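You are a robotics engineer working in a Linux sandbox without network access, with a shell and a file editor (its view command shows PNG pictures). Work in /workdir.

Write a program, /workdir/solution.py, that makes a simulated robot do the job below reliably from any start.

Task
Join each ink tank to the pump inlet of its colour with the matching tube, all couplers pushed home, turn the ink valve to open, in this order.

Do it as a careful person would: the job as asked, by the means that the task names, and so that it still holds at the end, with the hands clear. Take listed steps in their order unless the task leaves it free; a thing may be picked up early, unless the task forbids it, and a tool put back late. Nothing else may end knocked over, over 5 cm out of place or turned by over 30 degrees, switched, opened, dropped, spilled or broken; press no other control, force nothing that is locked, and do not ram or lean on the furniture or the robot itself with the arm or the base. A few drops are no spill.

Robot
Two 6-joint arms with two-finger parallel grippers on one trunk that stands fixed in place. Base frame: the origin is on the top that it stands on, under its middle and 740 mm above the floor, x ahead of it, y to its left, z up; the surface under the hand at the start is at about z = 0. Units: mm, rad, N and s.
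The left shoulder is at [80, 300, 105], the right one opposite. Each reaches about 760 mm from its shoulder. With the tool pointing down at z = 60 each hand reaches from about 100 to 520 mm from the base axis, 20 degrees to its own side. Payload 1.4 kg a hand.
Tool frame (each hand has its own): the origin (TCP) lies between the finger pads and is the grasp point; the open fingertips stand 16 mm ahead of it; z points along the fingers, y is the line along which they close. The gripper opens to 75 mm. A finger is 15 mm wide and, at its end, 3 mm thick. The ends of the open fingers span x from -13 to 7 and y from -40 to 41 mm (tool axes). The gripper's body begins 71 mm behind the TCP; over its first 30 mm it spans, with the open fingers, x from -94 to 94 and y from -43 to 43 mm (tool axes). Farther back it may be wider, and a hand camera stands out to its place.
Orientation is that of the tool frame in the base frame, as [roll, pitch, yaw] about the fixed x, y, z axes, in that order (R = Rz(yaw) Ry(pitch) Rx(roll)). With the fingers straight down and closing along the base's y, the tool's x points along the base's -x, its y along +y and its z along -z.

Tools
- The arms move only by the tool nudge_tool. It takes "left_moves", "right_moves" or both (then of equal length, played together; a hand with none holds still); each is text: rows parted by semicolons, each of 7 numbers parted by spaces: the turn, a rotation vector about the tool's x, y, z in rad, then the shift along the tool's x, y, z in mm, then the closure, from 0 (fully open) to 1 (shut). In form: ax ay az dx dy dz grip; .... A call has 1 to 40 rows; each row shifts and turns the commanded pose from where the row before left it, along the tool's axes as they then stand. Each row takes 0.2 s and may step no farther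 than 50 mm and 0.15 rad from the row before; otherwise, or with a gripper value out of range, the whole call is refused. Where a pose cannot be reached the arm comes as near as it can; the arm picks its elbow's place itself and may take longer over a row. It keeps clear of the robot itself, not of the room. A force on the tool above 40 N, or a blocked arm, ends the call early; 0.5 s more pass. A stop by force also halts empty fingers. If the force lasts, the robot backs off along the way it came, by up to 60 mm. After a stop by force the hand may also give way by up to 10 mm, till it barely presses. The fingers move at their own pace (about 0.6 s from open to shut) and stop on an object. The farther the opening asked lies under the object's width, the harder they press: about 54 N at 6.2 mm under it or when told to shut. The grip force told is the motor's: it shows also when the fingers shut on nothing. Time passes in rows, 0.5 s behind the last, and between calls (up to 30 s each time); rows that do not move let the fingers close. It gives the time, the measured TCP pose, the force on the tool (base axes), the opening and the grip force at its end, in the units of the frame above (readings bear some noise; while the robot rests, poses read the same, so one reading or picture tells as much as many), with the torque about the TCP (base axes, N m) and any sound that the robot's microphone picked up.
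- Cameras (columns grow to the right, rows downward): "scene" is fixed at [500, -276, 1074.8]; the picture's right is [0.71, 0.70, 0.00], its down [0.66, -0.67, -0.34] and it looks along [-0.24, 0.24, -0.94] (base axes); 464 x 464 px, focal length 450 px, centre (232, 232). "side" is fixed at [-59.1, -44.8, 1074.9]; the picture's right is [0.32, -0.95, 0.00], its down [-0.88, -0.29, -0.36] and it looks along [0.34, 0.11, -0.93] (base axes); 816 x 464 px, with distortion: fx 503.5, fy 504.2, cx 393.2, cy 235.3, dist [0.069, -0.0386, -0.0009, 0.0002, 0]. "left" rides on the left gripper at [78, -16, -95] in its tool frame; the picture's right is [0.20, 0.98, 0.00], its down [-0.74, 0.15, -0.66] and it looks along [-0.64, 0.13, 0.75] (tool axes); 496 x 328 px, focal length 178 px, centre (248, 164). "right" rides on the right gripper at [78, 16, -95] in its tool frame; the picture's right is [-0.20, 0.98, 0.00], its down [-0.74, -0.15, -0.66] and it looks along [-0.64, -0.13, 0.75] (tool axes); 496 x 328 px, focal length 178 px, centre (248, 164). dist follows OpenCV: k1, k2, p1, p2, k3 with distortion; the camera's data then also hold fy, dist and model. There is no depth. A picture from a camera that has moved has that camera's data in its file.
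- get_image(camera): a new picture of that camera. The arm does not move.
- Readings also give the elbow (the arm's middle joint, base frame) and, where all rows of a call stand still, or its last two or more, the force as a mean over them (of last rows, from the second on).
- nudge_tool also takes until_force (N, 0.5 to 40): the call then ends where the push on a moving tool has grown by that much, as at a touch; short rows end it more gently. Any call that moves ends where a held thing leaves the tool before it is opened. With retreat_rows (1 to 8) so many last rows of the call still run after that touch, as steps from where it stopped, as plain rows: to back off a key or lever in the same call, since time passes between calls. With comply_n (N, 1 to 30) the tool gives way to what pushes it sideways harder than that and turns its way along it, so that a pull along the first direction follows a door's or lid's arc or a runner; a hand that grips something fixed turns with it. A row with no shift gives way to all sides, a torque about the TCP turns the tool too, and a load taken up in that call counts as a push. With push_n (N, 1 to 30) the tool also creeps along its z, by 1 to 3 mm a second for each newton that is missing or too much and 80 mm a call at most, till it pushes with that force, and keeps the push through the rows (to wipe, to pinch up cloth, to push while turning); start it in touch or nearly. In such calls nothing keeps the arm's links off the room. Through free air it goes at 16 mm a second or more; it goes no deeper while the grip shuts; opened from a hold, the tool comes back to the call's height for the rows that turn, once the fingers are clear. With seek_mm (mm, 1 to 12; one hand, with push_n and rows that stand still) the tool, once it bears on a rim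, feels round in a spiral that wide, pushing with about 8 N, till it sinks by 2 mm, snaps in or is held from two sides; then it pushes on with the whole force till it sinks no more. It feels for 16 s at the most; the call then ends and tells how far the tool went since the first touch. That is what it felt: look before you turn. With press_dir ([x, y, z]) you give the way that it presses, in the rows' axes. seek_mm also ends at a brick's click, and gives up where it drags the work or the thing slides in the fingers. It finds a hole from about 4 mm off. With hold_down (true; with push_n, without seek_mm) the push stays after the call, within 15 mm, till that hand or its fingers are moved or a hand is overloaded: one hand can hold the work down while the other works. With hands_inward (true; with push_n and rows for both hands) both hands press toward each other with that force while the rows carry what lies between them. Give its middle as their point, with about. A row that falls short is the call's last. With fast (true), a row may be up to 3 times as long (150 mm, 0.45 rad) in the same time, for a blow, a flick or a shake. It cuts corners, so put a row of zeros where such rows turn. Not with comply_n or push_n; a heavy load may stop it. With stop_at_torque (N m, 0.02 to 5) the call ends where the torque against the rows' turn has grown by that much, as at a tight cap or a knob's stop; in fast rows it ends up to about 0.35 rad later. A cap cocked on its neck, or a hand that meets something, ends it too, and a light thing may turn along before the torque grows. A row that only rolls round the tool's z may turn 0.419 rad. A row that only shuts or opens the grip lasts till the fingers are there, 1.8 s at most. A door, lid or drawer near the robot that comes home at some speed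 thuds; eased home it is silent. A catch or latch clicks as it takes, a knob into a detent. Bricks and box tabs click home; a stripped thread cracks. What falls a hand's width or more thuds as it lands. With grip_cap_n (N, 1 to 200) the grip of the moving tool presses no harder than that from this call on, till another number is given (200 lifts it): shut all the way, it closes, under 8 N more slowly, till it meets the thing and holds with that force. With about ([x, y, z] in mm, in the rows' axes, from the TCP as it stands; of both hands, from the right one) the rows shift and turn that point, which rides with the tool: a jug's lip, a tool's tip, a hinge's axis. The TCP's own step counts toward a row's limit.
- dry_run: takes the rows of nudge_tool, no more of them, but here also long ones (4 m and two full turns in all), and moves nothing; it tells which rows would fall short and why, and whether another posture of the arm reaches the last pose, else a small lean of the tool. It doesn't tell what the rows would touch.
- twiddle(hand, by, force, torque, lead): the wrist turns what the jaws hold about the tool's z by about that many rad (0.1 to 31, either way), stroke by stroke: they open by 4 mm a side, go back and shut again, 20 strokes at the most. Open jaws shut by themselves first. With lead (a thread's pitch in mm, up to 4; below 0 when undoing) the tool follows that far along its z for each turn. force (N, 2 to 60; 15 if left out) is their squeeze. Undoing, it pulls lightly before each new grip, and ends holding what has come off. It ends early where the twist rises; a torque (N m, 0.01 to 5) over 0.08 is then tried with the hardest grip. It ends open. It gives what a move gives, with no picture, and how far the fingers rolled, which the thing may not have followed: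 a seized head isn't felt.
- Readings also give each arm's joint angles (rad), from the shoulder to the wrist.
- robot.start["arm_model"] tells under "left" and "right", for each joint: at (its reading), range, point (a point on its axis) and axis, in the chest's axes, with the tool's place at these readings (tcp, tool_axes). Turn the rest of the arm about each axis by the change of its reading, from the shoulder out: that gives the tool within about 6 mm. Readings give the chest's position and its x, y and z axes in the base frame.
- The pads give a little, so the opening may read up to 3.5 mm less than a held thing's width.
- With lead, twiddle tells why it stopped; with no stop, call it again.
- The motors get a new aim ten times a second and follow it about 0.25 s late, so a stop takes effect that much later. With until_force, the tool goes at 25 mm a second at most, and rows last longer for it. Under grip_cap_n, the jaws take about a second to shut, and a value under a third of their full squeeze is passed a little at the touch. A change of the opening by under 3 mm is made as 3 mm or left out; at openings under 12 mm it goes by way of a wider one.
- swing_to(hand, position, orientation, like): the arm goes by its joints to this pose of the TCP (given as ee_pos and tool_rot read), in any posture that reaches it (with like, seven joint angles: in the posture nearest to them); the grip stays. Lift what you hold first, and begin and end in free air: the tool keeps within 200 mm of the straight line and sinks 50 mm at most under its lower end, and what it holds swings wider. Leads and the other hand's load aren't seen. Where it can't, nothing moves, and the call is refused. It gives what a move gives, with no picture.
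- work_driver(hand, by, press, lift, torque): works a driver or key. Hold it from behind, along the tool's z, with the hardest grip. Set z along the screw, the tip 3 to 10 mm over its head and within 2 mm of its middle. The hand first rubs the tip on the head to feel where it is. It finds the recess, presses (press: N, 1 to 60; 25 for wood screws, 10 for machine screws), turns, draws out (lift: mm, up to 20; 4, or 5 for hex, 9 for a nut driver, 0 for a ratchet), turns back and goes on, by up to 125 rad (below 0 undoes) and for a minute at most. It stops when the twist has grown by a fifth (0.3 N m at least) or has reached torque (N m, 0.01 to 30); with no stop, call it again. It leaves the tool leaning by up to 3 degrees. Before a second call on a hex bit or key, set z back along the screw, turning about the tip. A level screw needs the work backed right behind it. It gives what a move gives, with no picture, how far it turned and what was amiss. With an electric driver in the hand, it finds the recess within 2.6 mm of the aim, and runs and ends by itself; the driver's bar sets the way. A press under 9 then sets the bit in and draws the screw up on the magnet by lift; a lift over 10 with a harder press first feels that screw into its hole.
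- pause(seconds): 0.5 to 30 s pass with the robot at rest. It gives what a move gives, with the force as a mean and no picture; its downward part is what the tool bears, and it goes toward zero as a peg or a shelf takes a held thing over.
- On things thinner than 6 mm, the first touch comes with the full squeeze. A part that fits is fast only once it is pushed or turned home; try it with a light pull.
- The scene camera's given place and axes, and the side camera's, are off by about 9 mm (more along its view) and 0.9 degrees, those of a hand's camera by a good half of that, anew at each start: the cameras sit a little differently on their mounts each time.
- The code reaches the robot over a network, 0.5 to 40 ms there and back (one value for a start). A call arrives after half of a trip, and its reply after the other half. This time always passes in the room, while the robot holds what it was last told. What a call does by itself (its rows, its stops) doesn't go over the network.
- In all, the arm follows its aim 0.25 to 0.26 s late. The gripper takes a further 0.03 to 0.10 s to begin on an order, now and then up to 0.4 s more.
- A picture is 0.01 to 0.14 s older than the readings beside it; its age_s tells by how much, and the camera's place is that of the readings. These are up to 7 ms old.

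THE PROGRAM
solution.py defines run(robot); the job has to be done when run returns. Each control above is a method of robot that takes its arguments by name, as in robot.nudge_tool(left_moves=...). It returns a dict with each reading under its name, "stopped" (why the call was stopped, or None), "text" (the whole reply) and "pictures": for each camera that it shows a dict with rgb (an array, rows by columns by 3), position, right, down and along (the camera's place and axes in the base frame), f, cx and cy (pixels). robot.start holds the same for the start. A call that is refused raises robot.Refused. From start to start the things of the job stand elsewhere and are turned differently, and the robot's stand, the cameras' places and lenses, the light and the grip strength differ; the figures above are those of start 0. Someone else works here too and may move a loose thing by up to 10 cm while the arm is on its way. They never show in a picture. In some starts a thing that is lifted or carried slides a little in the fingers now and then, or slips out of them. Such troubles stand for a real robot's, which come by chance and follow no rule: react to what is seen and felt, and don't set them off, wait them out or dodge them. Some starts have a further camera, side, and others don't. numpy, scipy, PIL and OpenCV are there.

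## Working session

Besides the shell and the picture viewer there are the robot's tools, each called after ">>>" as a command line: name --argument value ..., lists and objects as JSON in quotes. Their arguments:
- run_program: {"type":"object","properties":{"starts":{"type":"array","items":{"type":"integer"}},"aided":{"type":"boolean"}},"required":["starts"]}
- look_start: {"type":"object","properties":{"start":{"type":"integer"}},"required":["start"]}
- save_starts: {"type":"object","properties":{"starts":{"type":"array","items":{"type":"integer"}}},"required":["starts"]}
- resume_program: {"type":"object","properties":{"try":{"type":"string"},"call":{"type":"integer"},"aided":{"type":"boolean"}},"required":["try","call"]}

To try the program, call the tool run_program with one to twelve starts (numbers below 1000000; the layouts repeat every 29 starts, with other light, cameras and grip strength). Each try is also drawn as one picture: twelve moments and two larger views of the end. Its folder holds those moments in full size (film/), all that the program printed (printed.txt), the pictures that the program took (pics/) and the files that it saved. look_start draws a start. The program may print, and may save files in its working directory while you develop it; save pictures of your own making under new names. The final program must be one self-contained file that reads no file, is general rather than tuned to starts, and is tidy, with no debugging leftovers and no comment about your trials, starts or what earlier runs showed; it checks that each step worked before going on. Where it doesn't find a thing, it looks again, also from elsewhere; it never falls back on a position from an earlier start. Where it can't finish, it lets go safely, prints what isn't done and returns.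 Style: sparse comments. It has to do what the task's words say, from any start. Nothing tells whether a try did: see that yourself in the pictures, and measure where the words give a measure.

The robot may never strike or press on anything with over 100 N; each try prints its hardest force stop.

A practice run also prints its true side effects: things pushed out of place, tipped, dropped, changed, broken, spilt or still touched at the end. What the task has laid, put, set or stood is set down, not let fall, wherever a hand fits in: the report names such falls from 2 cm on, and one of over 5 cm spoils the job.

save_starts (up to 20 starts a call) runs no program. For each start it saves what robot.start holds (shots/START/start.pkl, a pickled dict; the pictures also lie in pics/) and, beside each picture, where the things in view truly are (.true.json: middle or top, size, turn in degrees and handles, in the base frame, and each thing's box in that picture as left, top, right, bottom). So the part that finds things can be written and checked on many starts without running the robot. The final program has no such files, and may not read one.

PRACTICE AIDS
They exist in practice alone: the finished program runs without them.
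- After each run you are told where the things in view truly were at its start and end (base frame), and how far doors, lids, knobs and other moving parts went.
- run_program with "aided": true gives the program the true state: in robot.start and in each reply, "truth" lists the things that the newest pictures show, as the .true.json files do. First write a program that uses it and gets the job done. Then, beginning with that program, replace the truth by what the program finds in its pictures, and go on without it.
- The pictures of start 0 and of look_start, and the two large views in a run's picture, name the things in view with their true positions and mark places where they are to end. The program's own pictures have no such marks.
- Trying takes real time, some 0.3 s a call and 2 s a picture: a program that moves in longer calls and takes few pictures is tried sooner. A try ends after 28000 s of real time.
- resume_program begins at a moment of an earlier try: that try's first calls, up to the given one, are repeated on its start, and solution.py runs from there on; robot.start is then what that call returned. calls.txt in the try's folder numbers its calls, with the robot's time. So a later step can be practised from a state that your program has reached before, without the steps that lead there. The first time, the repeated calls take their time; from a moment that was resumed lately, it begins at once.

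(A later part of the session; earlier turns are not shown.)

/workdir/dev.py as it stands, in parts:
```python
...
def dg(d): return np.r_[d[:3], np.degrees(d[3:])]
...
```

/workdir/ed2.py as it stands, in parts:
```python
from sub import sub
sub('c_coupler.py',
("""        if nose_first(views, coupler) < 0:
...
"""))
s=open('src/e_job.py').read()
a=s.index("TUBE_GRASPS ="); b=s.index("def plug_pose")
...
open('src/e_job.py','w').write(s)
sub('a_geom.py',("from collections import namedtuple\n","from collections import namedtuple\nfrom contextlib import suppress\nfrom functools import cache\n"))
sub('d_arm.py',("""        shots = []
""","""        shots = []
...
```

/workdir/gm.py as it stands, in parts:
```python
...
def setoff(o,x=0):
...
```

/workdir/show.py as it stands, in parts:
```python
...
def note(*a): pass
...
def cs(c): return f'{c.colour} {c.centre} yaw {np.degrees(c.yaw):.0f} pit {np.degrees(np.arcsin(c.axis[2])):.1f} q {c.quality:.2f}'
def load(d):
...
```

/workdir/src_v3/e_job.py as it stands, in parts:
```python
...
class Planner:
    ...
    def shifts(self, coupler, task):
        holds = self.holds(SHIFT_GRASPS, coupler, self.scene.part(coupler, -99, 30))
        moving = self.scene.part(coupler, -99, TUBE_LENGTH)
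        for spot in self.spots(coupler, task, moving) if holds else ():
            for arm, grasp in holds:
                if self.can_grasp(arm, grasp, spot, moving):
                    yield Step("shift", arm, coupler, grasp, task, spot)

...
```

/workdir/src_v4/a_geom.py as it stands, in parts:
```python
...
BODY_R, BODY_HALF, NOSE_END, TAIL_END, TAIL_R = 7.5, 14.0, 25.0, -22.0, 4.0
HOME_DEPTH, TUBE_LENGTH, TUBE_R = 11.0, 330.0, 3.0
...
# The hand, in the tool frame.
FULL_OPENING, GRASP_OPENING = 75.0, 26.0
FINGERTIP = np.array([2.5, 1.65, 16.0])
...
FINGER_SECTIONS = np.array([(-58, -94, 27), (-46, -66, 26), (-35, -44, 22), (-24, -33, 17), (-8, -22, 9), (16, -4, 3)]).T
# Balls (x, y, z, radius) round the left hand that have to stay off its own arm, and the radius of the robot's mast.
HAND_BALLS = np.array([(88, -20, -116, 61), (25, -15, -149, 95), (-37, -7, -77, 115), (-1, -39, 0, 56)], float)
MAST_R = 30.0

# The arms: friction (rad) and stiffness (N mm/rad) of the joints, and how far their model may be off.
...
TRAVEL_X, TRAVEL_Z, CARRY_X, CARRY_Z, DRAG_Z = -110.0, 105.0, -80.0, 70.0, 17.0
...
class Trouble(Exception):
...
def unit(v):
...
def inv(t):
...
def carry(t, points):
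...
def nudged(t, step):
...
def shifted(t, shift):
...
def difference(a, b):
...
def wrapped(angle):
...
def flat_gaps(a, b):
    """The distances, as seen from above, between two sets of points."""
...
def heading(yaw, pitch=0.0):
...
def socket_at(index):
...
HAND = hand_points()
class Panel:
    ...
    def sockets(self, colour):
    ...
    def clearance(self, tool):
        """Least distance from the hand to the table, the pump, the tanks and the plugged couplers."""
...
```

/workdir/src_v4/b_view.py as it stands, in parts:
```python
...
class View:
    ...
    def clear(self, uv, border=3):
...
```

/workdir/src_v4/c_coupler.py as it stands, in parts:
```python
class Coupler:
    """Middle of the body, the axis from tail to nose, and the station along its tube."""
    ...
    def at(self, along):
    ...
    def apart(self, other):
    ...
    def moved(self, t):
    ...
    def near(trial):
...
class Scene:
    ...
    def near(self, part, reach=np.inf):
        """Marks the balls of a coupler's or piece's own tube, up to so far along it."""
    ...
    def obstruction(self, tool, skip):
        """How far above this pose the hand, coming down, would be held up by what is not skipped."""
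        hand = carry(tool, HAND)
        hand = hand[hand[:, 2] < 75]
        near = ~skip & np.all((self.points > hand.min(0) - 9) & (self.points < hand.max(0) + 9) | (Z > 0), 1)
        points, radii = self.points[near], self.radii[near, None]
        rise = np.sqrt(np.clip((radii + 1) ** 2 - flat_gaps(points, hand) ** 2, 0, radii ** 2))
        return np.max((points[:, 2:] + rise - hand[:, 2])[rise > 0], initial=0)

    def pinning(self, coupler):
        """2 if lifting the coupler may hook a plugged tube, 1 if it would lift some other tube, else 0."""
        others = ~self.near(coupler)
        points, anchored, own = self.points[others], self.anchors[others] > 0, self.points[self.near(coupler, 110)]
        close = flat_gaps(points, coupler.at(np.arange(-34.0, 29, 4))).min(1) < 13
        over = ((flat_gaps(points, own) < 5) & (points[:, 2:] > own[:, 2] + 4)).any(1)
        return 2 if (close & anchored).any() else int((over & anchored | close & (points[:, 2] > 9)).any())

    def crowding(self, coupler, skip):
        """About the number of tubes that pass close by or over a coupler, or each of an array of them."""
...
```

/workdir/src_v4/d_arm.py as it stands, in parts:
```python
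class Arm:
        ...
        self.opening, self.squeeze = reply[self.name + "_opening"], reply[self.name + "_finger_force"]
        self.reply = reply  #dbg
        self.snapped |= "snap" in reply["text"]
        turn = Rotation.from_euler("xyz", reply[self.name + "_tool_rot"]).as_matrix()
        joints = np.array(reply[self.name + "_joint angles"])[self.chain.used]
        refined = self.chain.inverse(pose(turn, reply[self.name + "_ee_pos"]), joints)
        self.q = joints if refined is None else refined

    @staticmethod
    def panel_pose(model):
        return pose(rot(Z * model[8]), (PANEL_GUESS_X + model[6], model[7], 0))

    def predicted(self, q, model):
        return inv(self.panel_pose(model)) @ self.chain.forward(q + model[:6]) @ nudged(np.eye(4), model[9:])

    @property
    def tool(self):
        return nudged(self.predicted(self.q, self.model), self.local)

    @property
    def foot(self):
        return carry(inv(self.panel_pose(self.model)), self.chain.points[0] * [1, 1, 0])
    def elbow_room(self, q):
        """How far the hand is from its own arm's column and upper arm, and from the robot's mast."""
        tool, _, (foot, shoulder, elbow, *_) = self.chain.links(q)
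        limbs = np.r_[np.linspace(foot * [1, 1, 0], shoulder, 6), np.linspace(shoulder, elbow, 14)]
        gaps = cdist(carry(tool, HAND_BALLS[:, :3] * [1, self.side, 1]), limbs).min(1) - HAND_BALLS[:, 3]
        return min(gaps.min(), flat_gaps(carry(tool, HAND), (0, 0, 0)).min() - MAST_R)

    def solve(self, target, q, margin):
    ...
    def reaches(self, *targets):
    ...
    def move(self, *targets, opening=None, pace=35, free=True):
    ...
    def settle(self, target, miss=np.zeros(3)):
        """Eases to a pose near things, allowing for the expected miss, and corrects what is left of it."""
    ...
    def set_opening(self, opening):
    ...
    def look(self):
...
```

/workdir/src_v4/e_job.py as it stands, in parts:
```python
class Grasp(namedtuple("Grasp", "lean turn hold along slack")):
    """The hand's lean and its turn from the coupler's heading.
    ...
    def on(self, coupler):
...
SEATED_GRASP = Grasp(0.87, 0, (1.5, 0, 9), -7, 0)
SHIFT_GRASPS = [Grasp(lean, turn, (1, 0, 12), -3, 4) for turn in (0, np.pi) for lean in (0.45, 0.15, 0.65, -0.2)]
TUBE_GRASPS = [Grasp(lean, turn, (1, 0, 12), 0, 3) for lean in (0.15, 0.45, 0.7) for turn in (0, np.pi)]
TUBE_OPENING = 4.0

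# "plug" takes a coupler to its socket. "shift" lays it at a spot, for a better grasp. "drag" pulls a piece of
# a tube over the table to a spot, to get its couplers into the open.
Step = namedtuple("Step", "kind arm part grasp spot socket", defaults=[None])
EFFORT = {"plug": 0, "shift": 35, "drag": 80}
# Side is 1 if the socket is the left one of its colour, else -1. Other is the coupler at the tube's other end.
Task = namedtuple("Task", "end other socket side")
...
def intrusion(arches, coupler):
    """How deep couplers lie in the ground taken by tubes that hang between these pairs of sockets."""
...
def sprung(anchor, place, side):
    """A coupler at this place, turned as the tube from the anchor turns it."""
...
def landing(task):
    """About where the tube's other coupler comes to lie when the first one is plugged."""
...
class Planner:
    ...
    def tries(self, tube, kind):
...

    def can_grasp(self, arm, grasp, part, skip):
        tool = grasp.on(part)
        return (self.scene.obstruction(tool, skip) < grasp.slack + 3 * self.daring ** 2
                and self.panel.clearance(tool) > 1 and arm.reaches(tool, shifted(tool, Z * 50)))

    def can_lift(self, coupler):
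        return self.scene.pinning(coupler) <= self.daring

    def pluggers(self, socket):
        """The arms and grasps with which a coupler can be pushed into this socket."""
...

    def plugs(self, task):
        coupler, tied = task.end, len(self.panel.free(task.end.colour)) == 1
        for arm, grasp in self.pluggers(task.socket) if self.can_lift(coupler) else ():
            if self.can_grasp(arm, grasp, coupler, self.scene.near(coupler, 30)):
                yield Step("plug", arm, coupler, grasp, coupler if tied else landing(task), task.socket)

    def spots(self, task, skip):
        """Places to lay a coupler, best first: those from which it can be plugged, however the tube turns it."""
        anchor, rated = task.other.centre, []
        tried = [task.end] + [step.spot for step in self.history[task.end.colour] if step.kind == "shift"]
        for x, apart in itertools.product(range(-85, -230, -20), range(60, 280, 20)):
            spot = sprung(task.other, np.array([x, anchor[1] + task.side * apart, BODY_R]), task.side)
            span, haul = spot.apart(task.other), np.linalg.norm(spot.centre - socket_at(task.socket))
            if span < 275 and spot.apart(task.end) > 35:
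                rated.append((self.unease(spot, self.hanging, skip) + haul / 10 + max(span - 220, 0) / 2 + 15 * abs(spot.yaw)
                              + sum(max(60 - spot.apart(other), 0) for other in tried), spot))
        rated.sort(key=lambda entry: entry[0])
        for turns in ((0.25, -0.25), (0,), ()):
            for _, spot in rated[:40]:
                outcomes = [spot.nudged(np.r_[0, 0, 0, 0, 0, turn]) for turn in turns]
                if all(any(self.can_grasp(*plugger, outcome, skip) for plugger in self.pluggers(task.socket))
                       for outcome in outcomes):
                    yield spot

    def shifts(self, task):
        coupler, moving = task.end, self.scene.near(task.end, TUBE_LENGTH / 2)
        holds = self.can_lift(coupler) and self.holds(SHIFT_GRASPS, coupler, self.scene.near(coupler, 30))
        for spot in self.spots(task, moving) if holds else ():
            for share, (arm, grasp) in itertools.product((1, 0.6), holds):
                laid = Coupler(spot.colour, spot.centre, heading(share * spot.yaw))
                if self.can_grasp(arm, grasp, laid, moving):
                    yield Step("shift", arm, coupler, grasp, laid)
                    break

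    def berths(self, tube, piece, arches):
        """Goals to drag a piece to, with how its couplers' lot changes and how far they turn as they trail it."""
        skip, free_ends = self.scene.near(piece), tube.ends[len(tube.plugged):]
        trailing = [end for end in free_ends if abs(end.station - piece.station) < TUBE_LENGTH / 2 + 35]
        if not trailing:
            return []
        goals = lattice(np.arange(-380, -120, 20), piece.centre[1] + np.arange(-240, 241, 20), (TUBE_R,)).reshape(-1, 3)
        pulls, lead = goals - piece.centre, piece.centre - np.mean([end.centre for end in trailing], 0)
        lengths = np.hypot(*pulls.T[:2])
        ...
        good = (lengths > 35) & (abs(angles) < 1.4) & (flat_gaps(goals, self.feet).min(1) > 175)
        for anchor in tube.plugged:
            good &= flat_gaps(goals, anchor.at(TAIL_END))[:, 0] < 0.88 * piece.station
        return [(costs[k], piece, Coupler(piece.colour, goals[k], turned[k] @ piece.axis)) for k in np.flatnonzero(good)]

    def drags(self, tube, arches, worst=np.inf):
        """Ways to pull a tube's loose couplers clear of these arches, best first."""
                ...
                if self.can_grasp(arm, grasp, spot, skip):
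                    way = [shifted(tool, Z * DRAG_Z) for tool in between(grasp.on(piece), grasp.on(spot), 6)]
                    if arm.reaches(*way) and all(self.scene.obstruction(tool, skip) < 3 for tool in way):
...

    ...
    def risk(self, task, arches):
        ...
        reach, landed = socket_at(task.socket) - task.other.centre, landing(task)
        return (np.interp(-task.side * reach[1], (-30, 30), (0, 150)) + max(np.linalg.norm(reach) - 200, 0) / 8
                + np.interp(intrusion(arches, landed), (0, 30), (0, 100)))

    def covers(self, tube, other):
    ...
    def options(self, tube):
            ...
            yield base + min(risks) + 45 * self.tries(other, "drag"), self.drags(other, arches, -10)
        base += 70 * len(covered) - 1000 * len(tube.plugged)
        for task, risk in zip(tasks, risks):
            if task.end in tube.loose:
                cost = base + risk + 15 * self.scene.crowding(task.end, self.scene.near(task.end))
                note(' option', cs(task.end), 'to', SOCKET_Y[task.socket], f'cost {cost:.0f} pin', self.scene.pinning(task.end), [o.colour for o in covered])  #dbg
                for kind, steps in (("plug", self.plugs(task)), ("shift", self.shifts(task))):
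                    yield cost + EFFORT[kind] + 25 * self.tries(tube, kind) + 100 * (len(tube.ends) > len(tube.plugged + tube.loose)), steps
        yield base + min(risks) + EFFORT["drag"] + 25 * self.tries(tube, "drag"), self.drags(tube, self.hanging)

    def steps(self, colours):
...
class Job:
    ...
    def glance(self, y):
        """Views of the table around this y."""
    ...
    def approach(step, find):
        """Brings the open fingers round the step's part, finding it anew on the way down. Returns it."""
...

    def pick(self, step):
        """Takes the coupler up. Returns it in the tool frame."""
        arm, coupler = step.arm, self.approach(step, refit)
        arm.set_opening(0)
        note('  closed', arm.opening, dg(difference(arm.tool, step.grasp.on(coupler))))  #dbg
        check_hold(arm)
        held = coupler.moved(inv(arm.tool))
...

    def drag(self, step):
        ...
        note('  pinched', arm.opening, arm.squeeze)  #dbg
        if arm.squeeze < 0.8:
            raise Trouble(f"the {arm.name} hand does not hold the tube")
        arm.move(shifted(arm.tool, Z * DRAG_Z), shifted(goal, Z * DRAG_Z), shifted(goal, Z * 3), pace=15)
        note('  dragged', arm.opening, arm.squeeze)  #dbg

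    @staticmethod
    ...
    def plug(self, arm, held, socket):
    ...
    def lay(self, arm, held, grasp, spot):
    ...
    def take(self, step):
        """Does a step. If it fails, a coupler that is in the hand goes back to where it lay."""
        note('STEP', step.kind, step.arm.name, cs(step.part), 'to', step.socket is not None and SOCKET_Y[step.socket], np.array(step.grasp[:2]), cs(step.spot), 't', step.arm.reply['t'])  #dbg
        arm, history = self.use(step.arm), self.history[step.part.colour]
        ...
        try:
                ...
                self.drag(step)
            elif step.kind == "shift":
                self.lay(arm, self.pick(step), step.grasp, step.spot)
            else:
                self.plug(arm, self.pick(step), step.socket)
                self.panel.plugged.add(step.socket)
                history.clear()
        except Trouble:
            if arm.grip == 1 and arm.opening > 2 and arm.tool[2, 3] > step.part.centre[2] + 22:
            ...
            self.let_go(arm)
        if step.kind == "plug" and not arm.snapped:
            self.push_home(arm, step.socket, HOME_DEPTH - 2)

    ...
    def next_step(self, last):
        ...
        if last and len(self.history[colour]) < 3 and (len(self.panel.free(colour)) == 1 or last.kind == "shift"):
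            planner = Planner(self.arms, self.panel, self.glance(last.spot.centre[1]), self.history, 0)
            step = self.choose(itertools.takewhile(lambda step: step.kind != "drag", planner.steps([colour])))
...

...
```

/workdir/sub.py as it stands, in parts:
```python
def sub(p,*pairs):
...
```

View /workdir/v/a1.png

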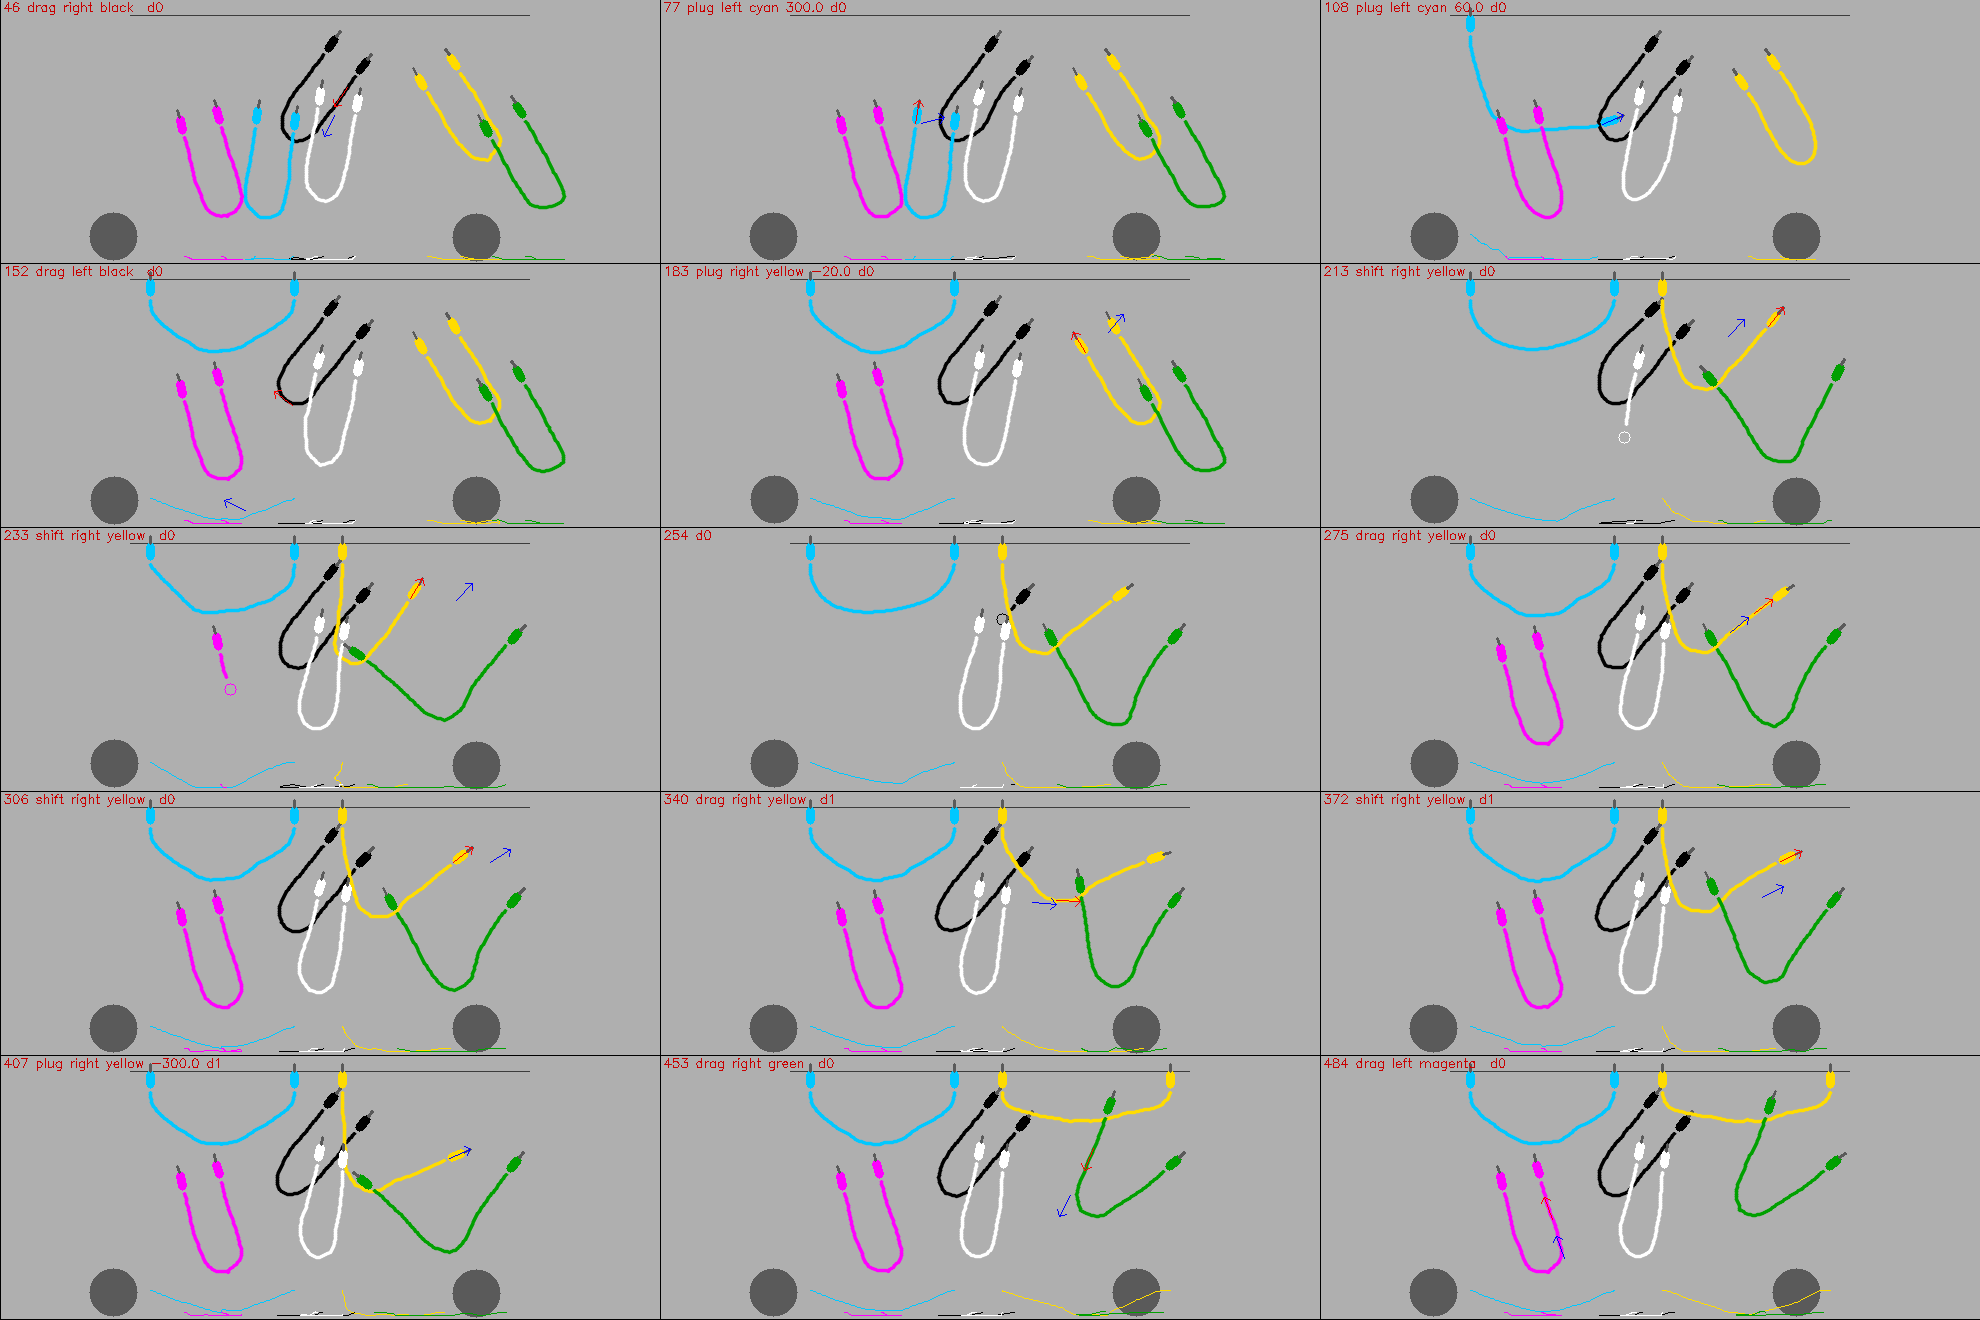

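```bash
cd /workdir; cat > gm2.py <<'EOF'
from gm import *
setoff(0); a=j.arms[0]
for g in SHIFT_GRASPS[:4]:
    print(g)
    for x in (-80,-140,-200,-240):
        row=[]
        for y in range(460,-260,-60):
            ok=[d for d in range(-170,171,5) if a.reaches(t:=g.on(Coupler(None,(x,y,7.5),heading(np.radians(d)))),shifted(t,Z*50)) and j.panel.clearance(t)>1]
            row.append(f"{y:4d}:{min(ok):4d},{max(ok):3d}" if ok else f"{y:4d}:        ")
        print(x,'|'.join(row))
EOF
python3 gm2.py; python3 - <<'EOF'
import json,numpy as np,cv2
c=json.load(open('/workdir/start0/pics/000_scene.json')); print({k:c[k] for k in c if k!='things'}.keys())
im=cv2.imread('/workdir/start0/pics/000_scene.png'); k=4; im=cv2.resize(im,None,fx=k,fy=k,interpolation=cv2.INTER_CUBIC)
P=np.array(c['position']);R=np.array([c['right'],c['down'],c['along']])
def pr(p):
    v=(p-P)@R.T; return ((v[:,:2]/v[:,2:]*c['f']+[c['cx'],c['cy']])*k).astype(np.int32)
a=np.linspace(0,2*np.pi,60)
for r,z,col in((30,0,(0,0,255)),(60,0,(0,255,0)),(30,100,(255,0,0)),(30,300,(255,255,0))):
    cv2.polylines(im,[pr(np.c_[r*np.cos(a),r*np.sin(a),0*a+z])],True,col,1)
for s in(1,-1): cv2.polylines(im,[pr(np.c_[60+50*np.cos(a),s*300+50*np.sin(a),0*a])],True,(0,255,0),1)
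cv2.imwrite('/workdir/v/a.png',im[400:1856,0:1000])
EOF
```

```text
Grasp(lean=0.45, turn=0, hold=(1, 0, 12), along=-3, slack=4)
-80  460: -75,130| 400: -85,105| 340: -95,105| 280:-105,100| 220:-105, 90| 160:-105, 80| 100:-105, 70|  40:-105, 65| -20:-105, 45| -80:-105, 30|-140:-105,-10|-200:        
-140  460: -70,135| 400: -80,125| 340: -90,110| 280:-105, 95| 220:-120, 85| 160:-135, 70| 100:-145, 65|  40:-150, 55| -20:-150, 50| -80:-150, 35|-140:-135, 10|-200: -85,-45
-200  460: -60,145| 400: -70,130| 340: -85,110| 280:-105, 90| 220:-125, 75| 160:-140, 60| 100:-150, 55|  40:-160, 45| -20:-165, 45| -80:-165, 35|-140:-150, 15|-200:-120,-20
-240  460: -50,150| 400: -60,135| 340:  95,110| 280:        | 220:-125, 65| 160:-145, 55| 100:-155, 45|  40:-165, 40| -20:-170, 35| -80:-170, 35|-140:-160, 15|-200:-135,-15
Grasp(lean=0.15, turn=0, hold=(1, 0, 12), along=-3, slack=4)
-80  460: -85,145| 400: -95,110| 340:-105,110| 280:-120,110| 220:-110,100| 160:-110, 90| 100:-110, 80|  40:-110, 70| -20:-110, 65| -80:        |-140:        |-200:        
-140  460: -80,150| 400: -90,140| 340:-105,125| 280:-120,110| 220:-135, 95| 160:-145, 85| 100:-155, 75|  40:-160, 65| -20:-165, 60| -80:-170, 55|-140:        |-200:        
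-200  460: -75,160| 400: -85,145| 340:-105,130| 280:-125,110| 220:-140, 90| 160:-155, 75| 100:-165, 65|  40:-170, 60| -20:-170, 55| -80:-170, 50|-140:-145, 10|-200:        
-240  460: -65,165| 400: -80,155| 340:  45,110| 280:  25, 75| 220:-130, 85| 160:-160, 70| 100:-170, 60|  40:-170, 50| -20:-170, 45| -80:-170, 45|-140:-170, 35|-200:        
Grasp(lean=0.65, turn=0, hold=(1, 0, 12), along=-3, slack=4)
-80  460: -65,120| 400: -75,105| 340: -85,100| 280:-100, 90| 220:-105, 80| 160:-105, 70| 100:-105, 60|  40:-105, 55| -20:-105, 40| -80:-105, 30|-140:-105, 10|-200:-100,-20
-140  460: -60,125| 400: -70,115| 340: -80,100| 280: -95, 85| 220:-110, 70| 160:-125, 60| 100:-135, 55|  40:-140, 50| -20:-140, 40| -80:-140, 30|-140:-140, 15|-200:-120,-10
-200  460: -50,135| 400: -55,115| 340: -70, 95| 280: -90, 75| 220:-110, 60| 160:-130, 50| 100:-140, 45|  40:-150, 40| -20:-160, 35| -80:-155, 25|-140:-150, 15|-200:-135, -5
-240  460: -40,140| 400: -45,120| 340:        | 280:        | 220:-110, 50| 160:-130, 40| 100:-145, 35|  40:-155,  5| -20:-165, 30| -80:-165, 25|-140:-155, 10|-200:-145, -5
Grasp(lean=-0.2, turn=0, hold=(1, 0, 12), along=-3, slack=4)
-80  460: -95,150| 400:-105,145| 340:-115,135| 280:-130,120| 220:-140,110| 160:-150,100| 100:-155, 90|  40:-165, 80| -20:-170, 75| -80:-170,-150|-140:        |-200:        
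-140  460: -90,160| 400:-105,150| 340:-120,140| 280:-135,125| 220:-145,110| 160:-155, 95| 100:-165, 85|  40:-170, 75| -20:-170, 70| -80:-170, 60|-140:-170, 60|-200:        
-200  460: -85,170| 400:-100,160| 340:-115,145| 280:-130,130| 220:-155,110| 160:-170, 90| 100:-170, 80|  40:-170, 70| -20:-170, 60| -80:-170, 55|-140:-170, 50|-200:  50, 50
-240  460: -80,170| 400: -75,165| 340: -70,115| 280: -90, 90| 220:-135, 85| 160:-170, 85| 100:-170, 70|  40:-170, 65| -20:-170, 55| -80:-170, 50|-140:-170, 45|-200:  40, 45
dict_keys(['position', 'right', 'down', 'along', 'f', 'cx', 'cy', 'age_s'])
```

View /workdir/v/a.png

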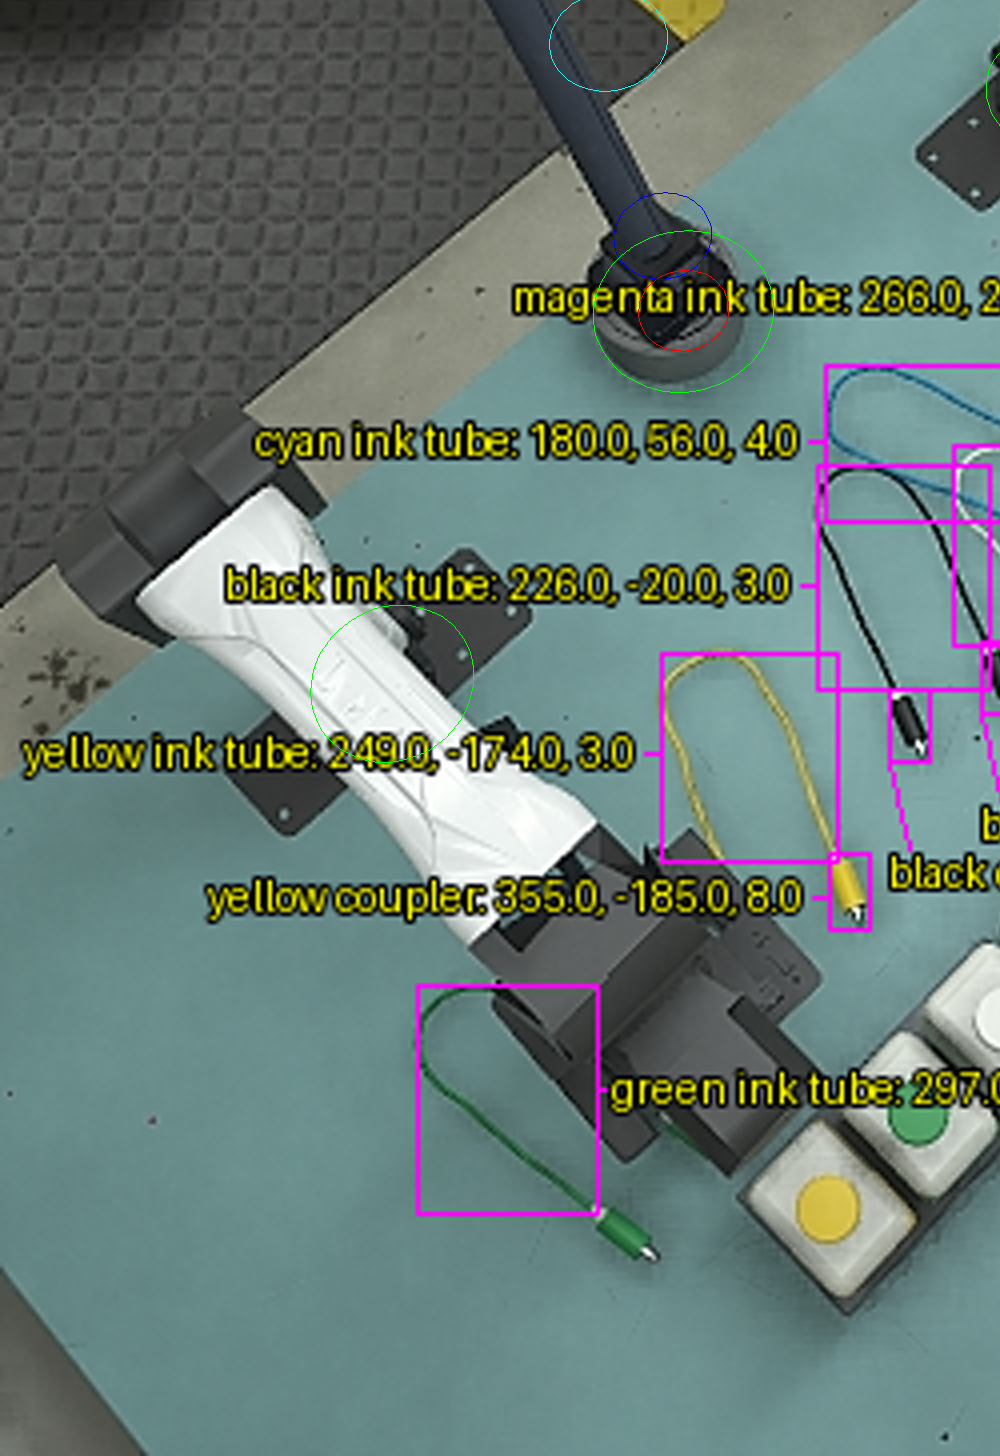

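```bash
cd /workdir; sed -n '/^\[15[2-9]\]/p;/^\[16[0-2]\]/p;/^\[80[3-9]\]/p;/^\[81[0-3]\]/p' runs/028_start0/out.txt | cut -c1-330; sed -n '161,163p;812,814p' runs/028_start0/calls.txt | cut -c1-400; cat dev.py | head -70
```

```text
[152] STEP drag right black [-274.6   -3.6    3. ] yaw -74 pit 0.0 q 0.00 to False [0.7 3.1] black [-380.   -43.6    3. ] yaw -57 pit 0.0 q 0.00 t 191.5
[154]   pre 45 black [-273.7   -3.3    3. ] yaw -77 pit 0.0 q 0.81 [2.2 0.9 0.5]
[156]   pre 20 black [-273.7   -3.3    3. ] yaw -77 pit 0.0 q 0.87 [ 1.8  1.2 -0.3]
[157]   at [ 1.3  0.3  3.4  0.  -0.1 -0.4] [1.4, -4.5, 8.6]
[158]   at [ 1.2  0.4  3.3  0.1 -0.  -0.4] [1.3, -4.5, 8.5]
[159]   pinched 4.4 1.2
[160]    STOP stopped in row 11 (right hand): the force on the tool passed its limit at 40 N (the readings are from after the stop); the commanded pose is now the measured one False [-374.   -48.6   17.7]
[162] TROUBLE the right arm was stopped: stopped in row 11 (right hand): the force on the tool passed its limit at 40 N (the readings are from after the stop); the commanded pose is now the measured one
[803] STEP drag right black [-363.4  -48.1    3. ] yaw 141 pit 0.0 q 0.00 to False [0.7 0. ] black [-380.   -88.1    3. ] yaw 156 pit 0.0 q 0.00 t 1040.1
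[805]   pre 45 black [-367.2  -52.8    3. ] yaw 156 pit 0.0 q 0.78 [-0.1  1.  -0.7]
[807]   pre 20 black [-367.4  -53.2    3. ] yaw 153 pit 0.0 q 0.50 [ 0.  -0.5 -0.9]
[808]   at [ 2.9 -0.4  4.9 -0.5  0.  -0.6] [3.5, -1.8, 9.0]
[809]   at [ 2.6 -0.5  5.  -0.4 -0.2 -1.1] [6.3, -3.1, 11.8]
[810]   pinched 5.5 3.1
[811]    STOP stopped in row 6 (right hand): the force on the tool passed its limit at 40 N (the readings are from after the stop); the commanded pose is now the measured one False [-373.2  -91.5   18.1]
[813] TROUBLE the right arm was stopped: stopped in row 6 (right hand): the force on the tool passed its limit at 40 N (the readings are from after the stop); the commanded pose is now the measured one
161 208.6 s nudge_tool
162 210.4 s nudge_tool
163 215.3 s nudge_tool
812 1070.0 s nudge_tool
813 1071.7 s nudge_tool
814 1077.3 s nudge_tool


import pickle, time, traceback, resource
np.set_printoptions(precision=1, suppress=True, linewidth=200)
LOG = []; CALLS = [0]
def note(*a):
    with open('out.txt', 'a') as f: print(f'[{CALLS[0]}]', *a, file=f)
def dg(d): return np.r_[d[:3], np.degrees(d[3:])]
def cs(c): return f'{c.colour} {c.centre} yaw {np.degrees(c.yaw):.0f} pit {np.degrees(np.arcsin(c.axis[2])):.1f} q {c.quality:.2f}'
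def wrench(a, p):
    f = np.array(a.reply[a.name + '_wrist_force']); return np.r_[f, np.array(a.reply[a.name + '_ft_torque']) - np.cross(a.tool[:3, :3] @ p, f) / 1000]
def flush(v):
    if hasattr(v, 'entry'): v.entry.update(camera=v.camera, tracked=getattr(v, 'tracked', None), mount=v.mount, opening=v.opening, f=v.focal, c=v.centre + .5)
View.__del__ = flush
import weakref
ALIVE = weakref.WeakSet()
def keep(a, v):
    v.entry = dict(n=CALLS[0], arm=a.name, q=a.q.copy(), command=a.command.copy(), model=a.model.copy(), local=a.local.copy(), plugged=set(a.panel.plugged), marks=[])
    LOG.append(v.entry); flush(v); ALIVE.add(v)
    if len(LOG) % 10 == 0: dump()
def planned(p, step):
    cc = lambda c: (c.colour, c.centre, c.axis)
    LOG[-1].setdefault('plans', []).append(dict(tubes=[(t.colour, t.line, [cc(e) for e in t.ends], len(t.plugged), len(t.loose)) for t in p.scene.tubes], daring=p.daring,
        step=step and (step.kind, step.arm.name, cc(step.part), cc(step.spot), step.socket), feet=p.feet))
def mark(c): LOG[-1]['marks'].append((c.colour, c.centre, c.axis, c.quality))
def dump():
    for v in list(ALIVE): flush(v)
    pickle.dump(LOG, open('log.pkl', 'wb'))
class Cap(BaseException): pass
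T0 = time.time(); CAP_REAL = 4200
class Proxy:
    def __init__(self, r): self.r = r; self.start = r.start; self.Refused = r.Refused
    def __getattr__(self, k):
        f = getattr(self.r, k)
        def g(**kw):
            CALLS[0] += 1
            if time.time() - T0 > CAP_REAL: raise Cap()
            return f(**kw)
        return g
run_real = run
def run(robot):
    t = time.time()
    try: (globals().get('experiment') or run_real)(Proxy(robot))
    except Cap: note('FAILED cap')
    except Exception: note(traceback.format_exc()); print('CRASH')
    finally: note('END', round(time.time() - t), 'cpu', round(time.process_time()), 'MB', resource.getrusage(0).ru_maxrss // 1024); dump()
```

```bash
cd /workdir; cat > ed1.py <<'EOF'
from sub import sub
sub('a_geom.py',
('''# Balls (x, y, z, radius) round the left hand that have to stay off its own arm, and the radius of the robot's mast.
''','''# Balls (x, y, z, radius) round the left hand that have to stay off its own arm.
'''),
('MAST_R = 30.0\n','MAST_R, FOOT_PLATE = 42.0, np.array([28.0, 92, 10])\n'),
('FULL_OPENING, GRASP_OPENING = 75.0, 26.0','FULL_OPENING, GRASP_OPENING, LOOSE_OPENING, TUBE_OPENING = 75.0, 26.0, 19.0, 3.8'),
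)
sub('d_arm.py',
('''column and upper arm, and from the robot's mast."""''','''foot, column and upper arm, and from the robot's mast."""'''),
('''        return min(gaps.min(), flat_gaps(carry(tool, HAND), (0, 0, 0)).min() - MAST_R)
''','''        hand = carry(tool, HAND)
        return min(gaps.min(), (abs(hand - limbs[0]) - FOOT_PLATE).max(1).min(), np.hypot(*hand.T[:2]).min() - MAST_R)
'''))
sub('c_coupler.py',
('''        points, anchored, own = self.points[others], self.anchors[others] > 0, self.points[self.near(coupler, 110)]
        close = flat_gaps(points, coupler.at(np.arange(-34.0, 29, 4))).min(1) < 13
        over = ((flat_gaps(points, own) < 5) & (points[:, 2:] > own[:, 2] + 4)).any(1)
        return 2 if (close & anchored).any() else int((over & anchored | close & (points[:, 2] > 9)).any())
''','''        close = others & (flat_gaps(self.points, coupler.at(np.arange(-30.0, 29, 4))).min(1) < 12)
        return 2 if self.anchors[close].any() else int((self.points[close, 2] > 9).any())

    def fenced(self, piece, goals):
        """Which of the straight ways from a piece to these goals cross another tube that is plugged."""
        fence = np.r_[self.points[~self.near(piece) & (self.anchors > 0)], [1e4 * X]]
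        gaps = [flat_gaps(places, fence).min(1) for places in np.linspace(piece.centre + 0 * goals, goals, 25)]
        return np.min(gaps, 0) < np.clip(gaps[0] - 1, 8, 14)
'''))
sub('e_job.py',
('''SHIFT_GRASPS = [Grasp(lean, turn, (1, 0, 12), -3, 4) for turn in (0, np.pi) for lean in (0.45, 0.15, 0.65, -0.2)]
TUBE_GRASPS = [Grasp(lean, turn, (1, 0, 12), 0, 3) for lean in (0.15, 0.45, 0.7) for turn in (0, np.pi)]
TUBE_OPENING = 4.0
''','''UPRIGHT_GRASPS = [Grasp(lean, 0, (1, 0, 12), -6, 4) for lean in (0.45, 0.15, -0.2)]
SHIFT_GRASPS = UPRIGHT_GRASPS + [grasp._replace(turn=np.pi, along=-3) for grasp in UPRIGHT_GRASPS]
TUBE_GRASPS = [Grasp(lean, turn, (1, 0, 12), 0, 3) for lean in (0.15, 0.4, 0.58) for turn in (0, np.pi)]
'''),
('''# "plug" takes a coupler to its socket. "shift" lays it at a spot, for a better grasp. "drag" pulls a piece of
# a tube over the table to a spot, to get its couplers into the open.
Step = namedtuple("Step", "kind arm part grasp spot socket", defaults=[None])
EFFORT = {"plug": 0, "shift": 35, "drag": 80}
''','''# "plug" takes a coupler to its socket, if need be by way of a rest on the table, where the hand takes a new grasp.
# "shift" lays it at a spot, for a better grasp. "drag" pulls a piece of a tube over the table to a spot, to get
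# its couplers into the open.
Step = namedtuple("Step", "kind arm part grasp spot socket rest new_grasp", defaults=[None] * 3)
'''),
('''    def plugs(self, task):
        coupler, tied = task.end, len(self.panel.free(task.end.colour)) == 1
        for arm, grasp in self.pluggers(task.socket) if self.can_lift(coupler) else ():
            if self.can_grasp(arm, grasp, coupler, self.scene.near(coupler, 30)):
                yield Step("plug", arm, coupler, grasp, coupler if tied else landing(task), task.socket)
''','''    def plugs(self, task):
        for arm, grasp in self.pluggers(task.socket):
            if self.can_grasp(arm, grasp, task.end, self.scene.near(task.end, 30)):
                yield Step("plug", arm, task.end, grasp, landing(task), task.socket)

    def rests(self, task, skip):
        """Places on the way to the socket where a held coupler can be set down, best first."""
        mouth, rated = socket_at(task.socket), []
        for x, y in itertools.product(range(-85, -250, -20), range(-180, 181, 30)):
            free = sprung(task.other, np.array([x, mouth[1] + y, BODY_R]), task.side)
            way = free.apart(task.end) + np.linalg.norm(free.centre - mouth)
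            for yaw in np.arange(-1.2, 1.3, 0.4) if 60 < free.apart(task.other) < 270 else ():
                rest, strain = Coupler(free.colour, free.centre, heading(yaw)), abs(wrapped(yaw - free.yaw))
                rated.append((way / 5 + 25 * strain ** 2 + 10 * abs(yaw) + 80 * self.scene.crowding(rest, skip), rest))
        return [rest for _, rest in sorted(rated, key=lambda entry: entry[0])[:250]]

    def plugs_with_rest(self, task):
        moving = self.scene.near(task.end, TUBE_LENGTH / 2)
        holds = self.holds(UPRIGHT_GRASPS, task.end, self.scene.near(task.end, 30))
        ways = [(arm, grasp, new) for arm, new in self.pluggers(task.socket) for holder, grasp in holds if holder is arm]
        for rest in self.rests(task, moving) if ways else ():
            for arm, grasp, new in ways:
                if self.can_grasp(arm, new, rest, moving, 0) and self.can_grasp(arm, grasp, rest, moving, 0):
                    yield Step("plug", arm, task.end, grasp, landing(task), task.socket, rest, new)
'''),
('''    def can_grasp(self, arm, grasp, part, skip):
        tool = grasp.on(part)
        return (self.scene.obstruction(tool, skip) < grasp.slack + 3 * self.daring ** 2
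''','''    def can_grasp(self, arm, grasp, part, skip, leeway=3):
        tool = grasp.on(part)
        return (self.scene.obstruction(tool, skip) < grasp.slack + leeway * self.daring ** 2
'''),
('''    def can_lift(self, coupler):
        return self.scene.pinning(coupler) <= self.daring

''',''),
('''        for turns in ((0.25, -0.25), (0,), ()):
            for _, spot in rated[:40]:
                outcomes = [spot.nudged(np.r_[0, 0, 0, 0, 0, turn]) for turn in turns]
                if all(any(self.can_grasp(*plugger, outcome, skip) for plugger in self.pluggers(task.socket))
                       for outcome in outcomes):
                    yield spot
''','''        holds = list(itertools.product({arm: 0 for arm, _ in self.pluggers(task.socket)}, UPRIGHT_GRASPS))
        for turns in ((0.3, -0.3), (0,)):
            for _, spot in rated[:60]:
                outcomes = [spot.nudged(np.r_[0, 0, 0, 0, 0, turn]) for turn in turns]
                if all(any(self.can_grasp(*hold, outcome, skip) for hold in holds) for outcome in outcomes):
                    yield spot
'''),
('''        holds = self.can_lift(coupler) and self.holds(''','''        holds = self.holds('''),
('''np.arange(-380, -120, 20)''','''np.arange(-360, -120, 20)'''),
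('''        for anchor in tube.plugged:
            good &=''','''        good &= ~self.scene.fenced(piece, goals)
        for anchor in tube.plugged:
            good &='''),
('''grasp.on(spot), 6)]''','''grasp.on(spot), 12)]'''),
('''        return (np.interp(-task.side * reach[1], (-30, 30), (0, 150)) + max(np.linalg.norm(reach) - 200, 0) / 8
                + np.interp(intrusion(arches, landed), (0, 30), (0, 100)))
''','''        (last,) = set(self.panel.sockets(landed.colour)) - {task.socket}
        twists = [np.arccos(landed.axis @ unit((landed.centre - arm.foot) * [1, 1, 0])) for arm, _ in self.pluggers(last)]
        return (np.interp(-task.side * reach[1], (-30, 30), (0, 150)) + max(np.linalg.norm(reach) - 200, 0) / 8
                + np.interp(intrusion(arches, landed), (0, 30), (0, 100)) + np.interp(min(twists, default=3), (1.2, 2), (0, 60)))
'''),
('''        base += 70 * len(covered) - 1000 * len(tube.plugged)
        for task, risk in zip(tasks, risks):
            if task.end in tube.loose:
                cost = base + risk + 15 * self.scene.crowding(task.end, self.scene.near(task.end))
''','''        base += 150 * len(covered) - 1000 * len(tube.plugged)
        # A loose tube with an end under an arch has to be dragged out before it is lifted.
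        caught = 0 if tube.plugged else max(np.interp(intrusion(self.hanging, end), (15, 35), (0, 200)) for end in tube.ends)
        unseen = 100 * (len(tube.ends) - len(tube.plugged + tube.loose))
        for task, risk in zip(tasks, risks):
            if task.end in tube.loose and self.scene.pinning(task.end) <= self.daring:
                cost = base + risk + caught + unseen + 15 * self.scene.crowding(task.end, self.scene.near(task.end))
'''),
('''                for kind, steps in (("plug", self.plugs(task)), ("shift", self.shifts(task))):
                    yield cost + EFFORT[kind] + 25 * self.tries(tube, kind) + 100 * (len(tube.ends) > len(tube.plugged + tube.loose)), steps
        yield base + min(risks) + EFFORT["drag"] + 25 * self.tries(tube, "drag"), self.drags(tube, self.hanging)
''','''                yield cost + 30 * self.tries(tube, "plug"), self.plugs(task)
                yield cost + 20 + 15 * self.tries(tube, "plug"), self.plugs_with_rest(task)
                yield cost + 50 + 25 * self.tries(tube, "shift"), self.shifts(task)
        cost = base + min(risks) + 25 * self.tries(tube, "drag")
        yield cost + 80, self.drags(tube, self.hanging, 0)
        if self.daring:
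            yield cost + 200, self.drags(tube, self.hanging)
'''),
('''    def pick(self, step):
        """Takes the coupler up. Returns it in the tool frame."""
        arm, coupler = step.arm, self.approach(step, refit)
        arm.set_opening(0)
        note('  closed', arm.opening, dg(difference(arm.tool, step.grasp.on(coupler))))  #dbg
''','''    @staticmethod
    def pick(arm, coupler):
        """Takes up the coupler that lies between the fingers. Returns it in the tool frame."""
        arm.set_opening(0)
        note('  closed', arm.opening, cs(coupler.moved(inv(arm.tool))))  #dbg
'''),
('''        if arm.squeeze < 0.8:
            raise Trouble(f"the {arm.name} hand does not hold the tube")
        arm.move(shifted(arm.tool, Z * DRAG_Z), shifted(goal, Z * DRAG_Z), shifted(goal, Z * 3), pace=15)
        note('  dragged', arm.opening, arm.squeeze)  #dbg
''','''        if arm.squeeze > 6.5:
            raise Trouble(f"the {arm.name} hand holds more than the tube")
        arm.move(shifted(arm.tool, Z * DRAG_Z), shifted(goal, Z * DRAG_Z), pace=15)
        arm.move(shifted(goal, Z * 5), pace=4)
        note('  dragged', arm.opening, arm.squeeze)  #dbg
'''),
('''    @staticmethod
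    def let_go(arm):''','''    def regrasp(self, arm, held, grasp):
        """Takes another grasp of a coupler that has been set down; the loosened fingers keep it from swinging."""
        laid = held.moved(arm.tool)
        laid = Coupler(laid.colour, np.r_[laid.centre[:2], BODY_R], heading(laid.yaw))
        arm.set_opening(LOOSE_OPENING)
        arm.look()  #dbg
        arm.settle(grasp.on(laid))
        arm.look()  #dbg
        return self.pick(arm, laid)

    @staticmethod
    def let_go(arm):'''),
('''            elif step.kind == "shift":
                self.lay(arm, self.pick(step), step.grasp, step.spot)
            else:
                self.plug(arm, self.pick(step), step.socket)
                self.panel.plugged.add(step.socket)
                history.clear()
''','''                return
            held = self.pick(arm, self.approach(step, refit))
            if step.kind == "shift":
                self.lay(arm, held, step.grasp, step.spot)
                return
            if step.rest:
                self.lay(arm, held, step.grasp, step.rest)
                step = step._replace(part=step.rest, grasp=step.new_grasp)
                held = self.regrasp(arm, held, step.grasp)
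            self.plug(arm, held, step.socket)
            self.panel.plugged.add(step.socket)
            history.clear()
'''),
('''        if step.kind == "plug" and not arm.snapped:''','''        if not arm.snapped:'''),
('''cs(step.spot), 't', step.arm.reply['t'])''','''cs(step.spot), step.rest and 'REST ' + cs(step.rest), 't', step.arm.reply['t'])'''),
('''self.glance(last.spot.centre[1])''','''self.glance((last.part if last.socket in self.panel.free(colour) else last.spot).centre[1])'''),
)
EOF
python3 ed1.py && ./build.sh && cat show.py | head -30
```

```text
2025 solution.py
import sys,pickle,glob,os
exec(''.join(open(f).read() for f in sorted(glob.glob('/workdir/src/*.py'))))
from mont import mont
np.set_printoptions(precision=1,suppress=True,linewidth=200)
def note(*a): pass
def mark(*a): pass
def keep(*a): pass
def cs(c): return f'{c.colour} {c.centre} yaw {np.degrees(c.yaw):.0f} pit {np.degrees(np.arcsin(c.axis[2])):.1f} q {c.quality:.2f}'
def load(d):
    f=sorted(glob.glob(f'/workdir/runs/{d}/log.pkl'))[-1]; L=pickle.load(open(f,'rb'))
    P=sorted((p for p in glob.glob(os.path.dirname(f)+'/pics/*.png') if not os.path.basename(p).startswith('000')),key=lambda p:int(os.path.basename(p).split('_')[0]))
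    for e,p in zip(L,P[len(P)-len(L):]): e['file']=p
    return L
def rgb(e): return e['rgb'] if 'rgb' in e else cv2.imread(e['file'])[...,::-1]
def mk(e): return View(dict(rgb=rgb(e),f=e['f'],cx=e['c'][0],cy=e['c'][1]),e['camera'],e['mount'],e['opening'])
def draw(e,crop=None,z=2,marks=True):
    v=mk(e); im=cv2.resize(rgb(e)[...,::-1],None,fx=z,fy=z,interpolation=cv2.INTER_CUBIC)
    def dot(uv,c):
        for p in uv:
            if abs(p).max()<2000: cv2.circle(im,tuple(int(round(x)) for x in (p+.5)*z-.5),1 if z>1 else 0,c,-1)
    if marks:
        dot(v.project(FACE_POINTS[::2]),(0,255,255))
        for m in e.get('marks',[]):
            k=Coupler(*m); dot(v.project(k.centre+k.outline(v,BODY,30)[0]),(0,255,0)); dot(v.project(k.at(np.array([NOSE_END,TAIL_END]))),(0,0,255))
    if crop: im=im[crop[1]*z:crop[3]*z,crop[0]*z:crop[2]*z].copy()
    cv2.putText(im,f"{e.get('n')} {e.get('tracked')}",(3,14),0,.5,(0,0,255),1)
    return im
if __name__=='__main__':
    L=load(sys.argv[1]); idx=eval(sys.argv[2]); crop=eval(sys.argv[3]) if len(sys.argv)>3 else None; z=int(sys.argv[4]) if len(sys.argv)>4 else 1
    ims=[draw(e,crop,z,len(sys.argv)<6) for e in L if e['n'] in idx]
```

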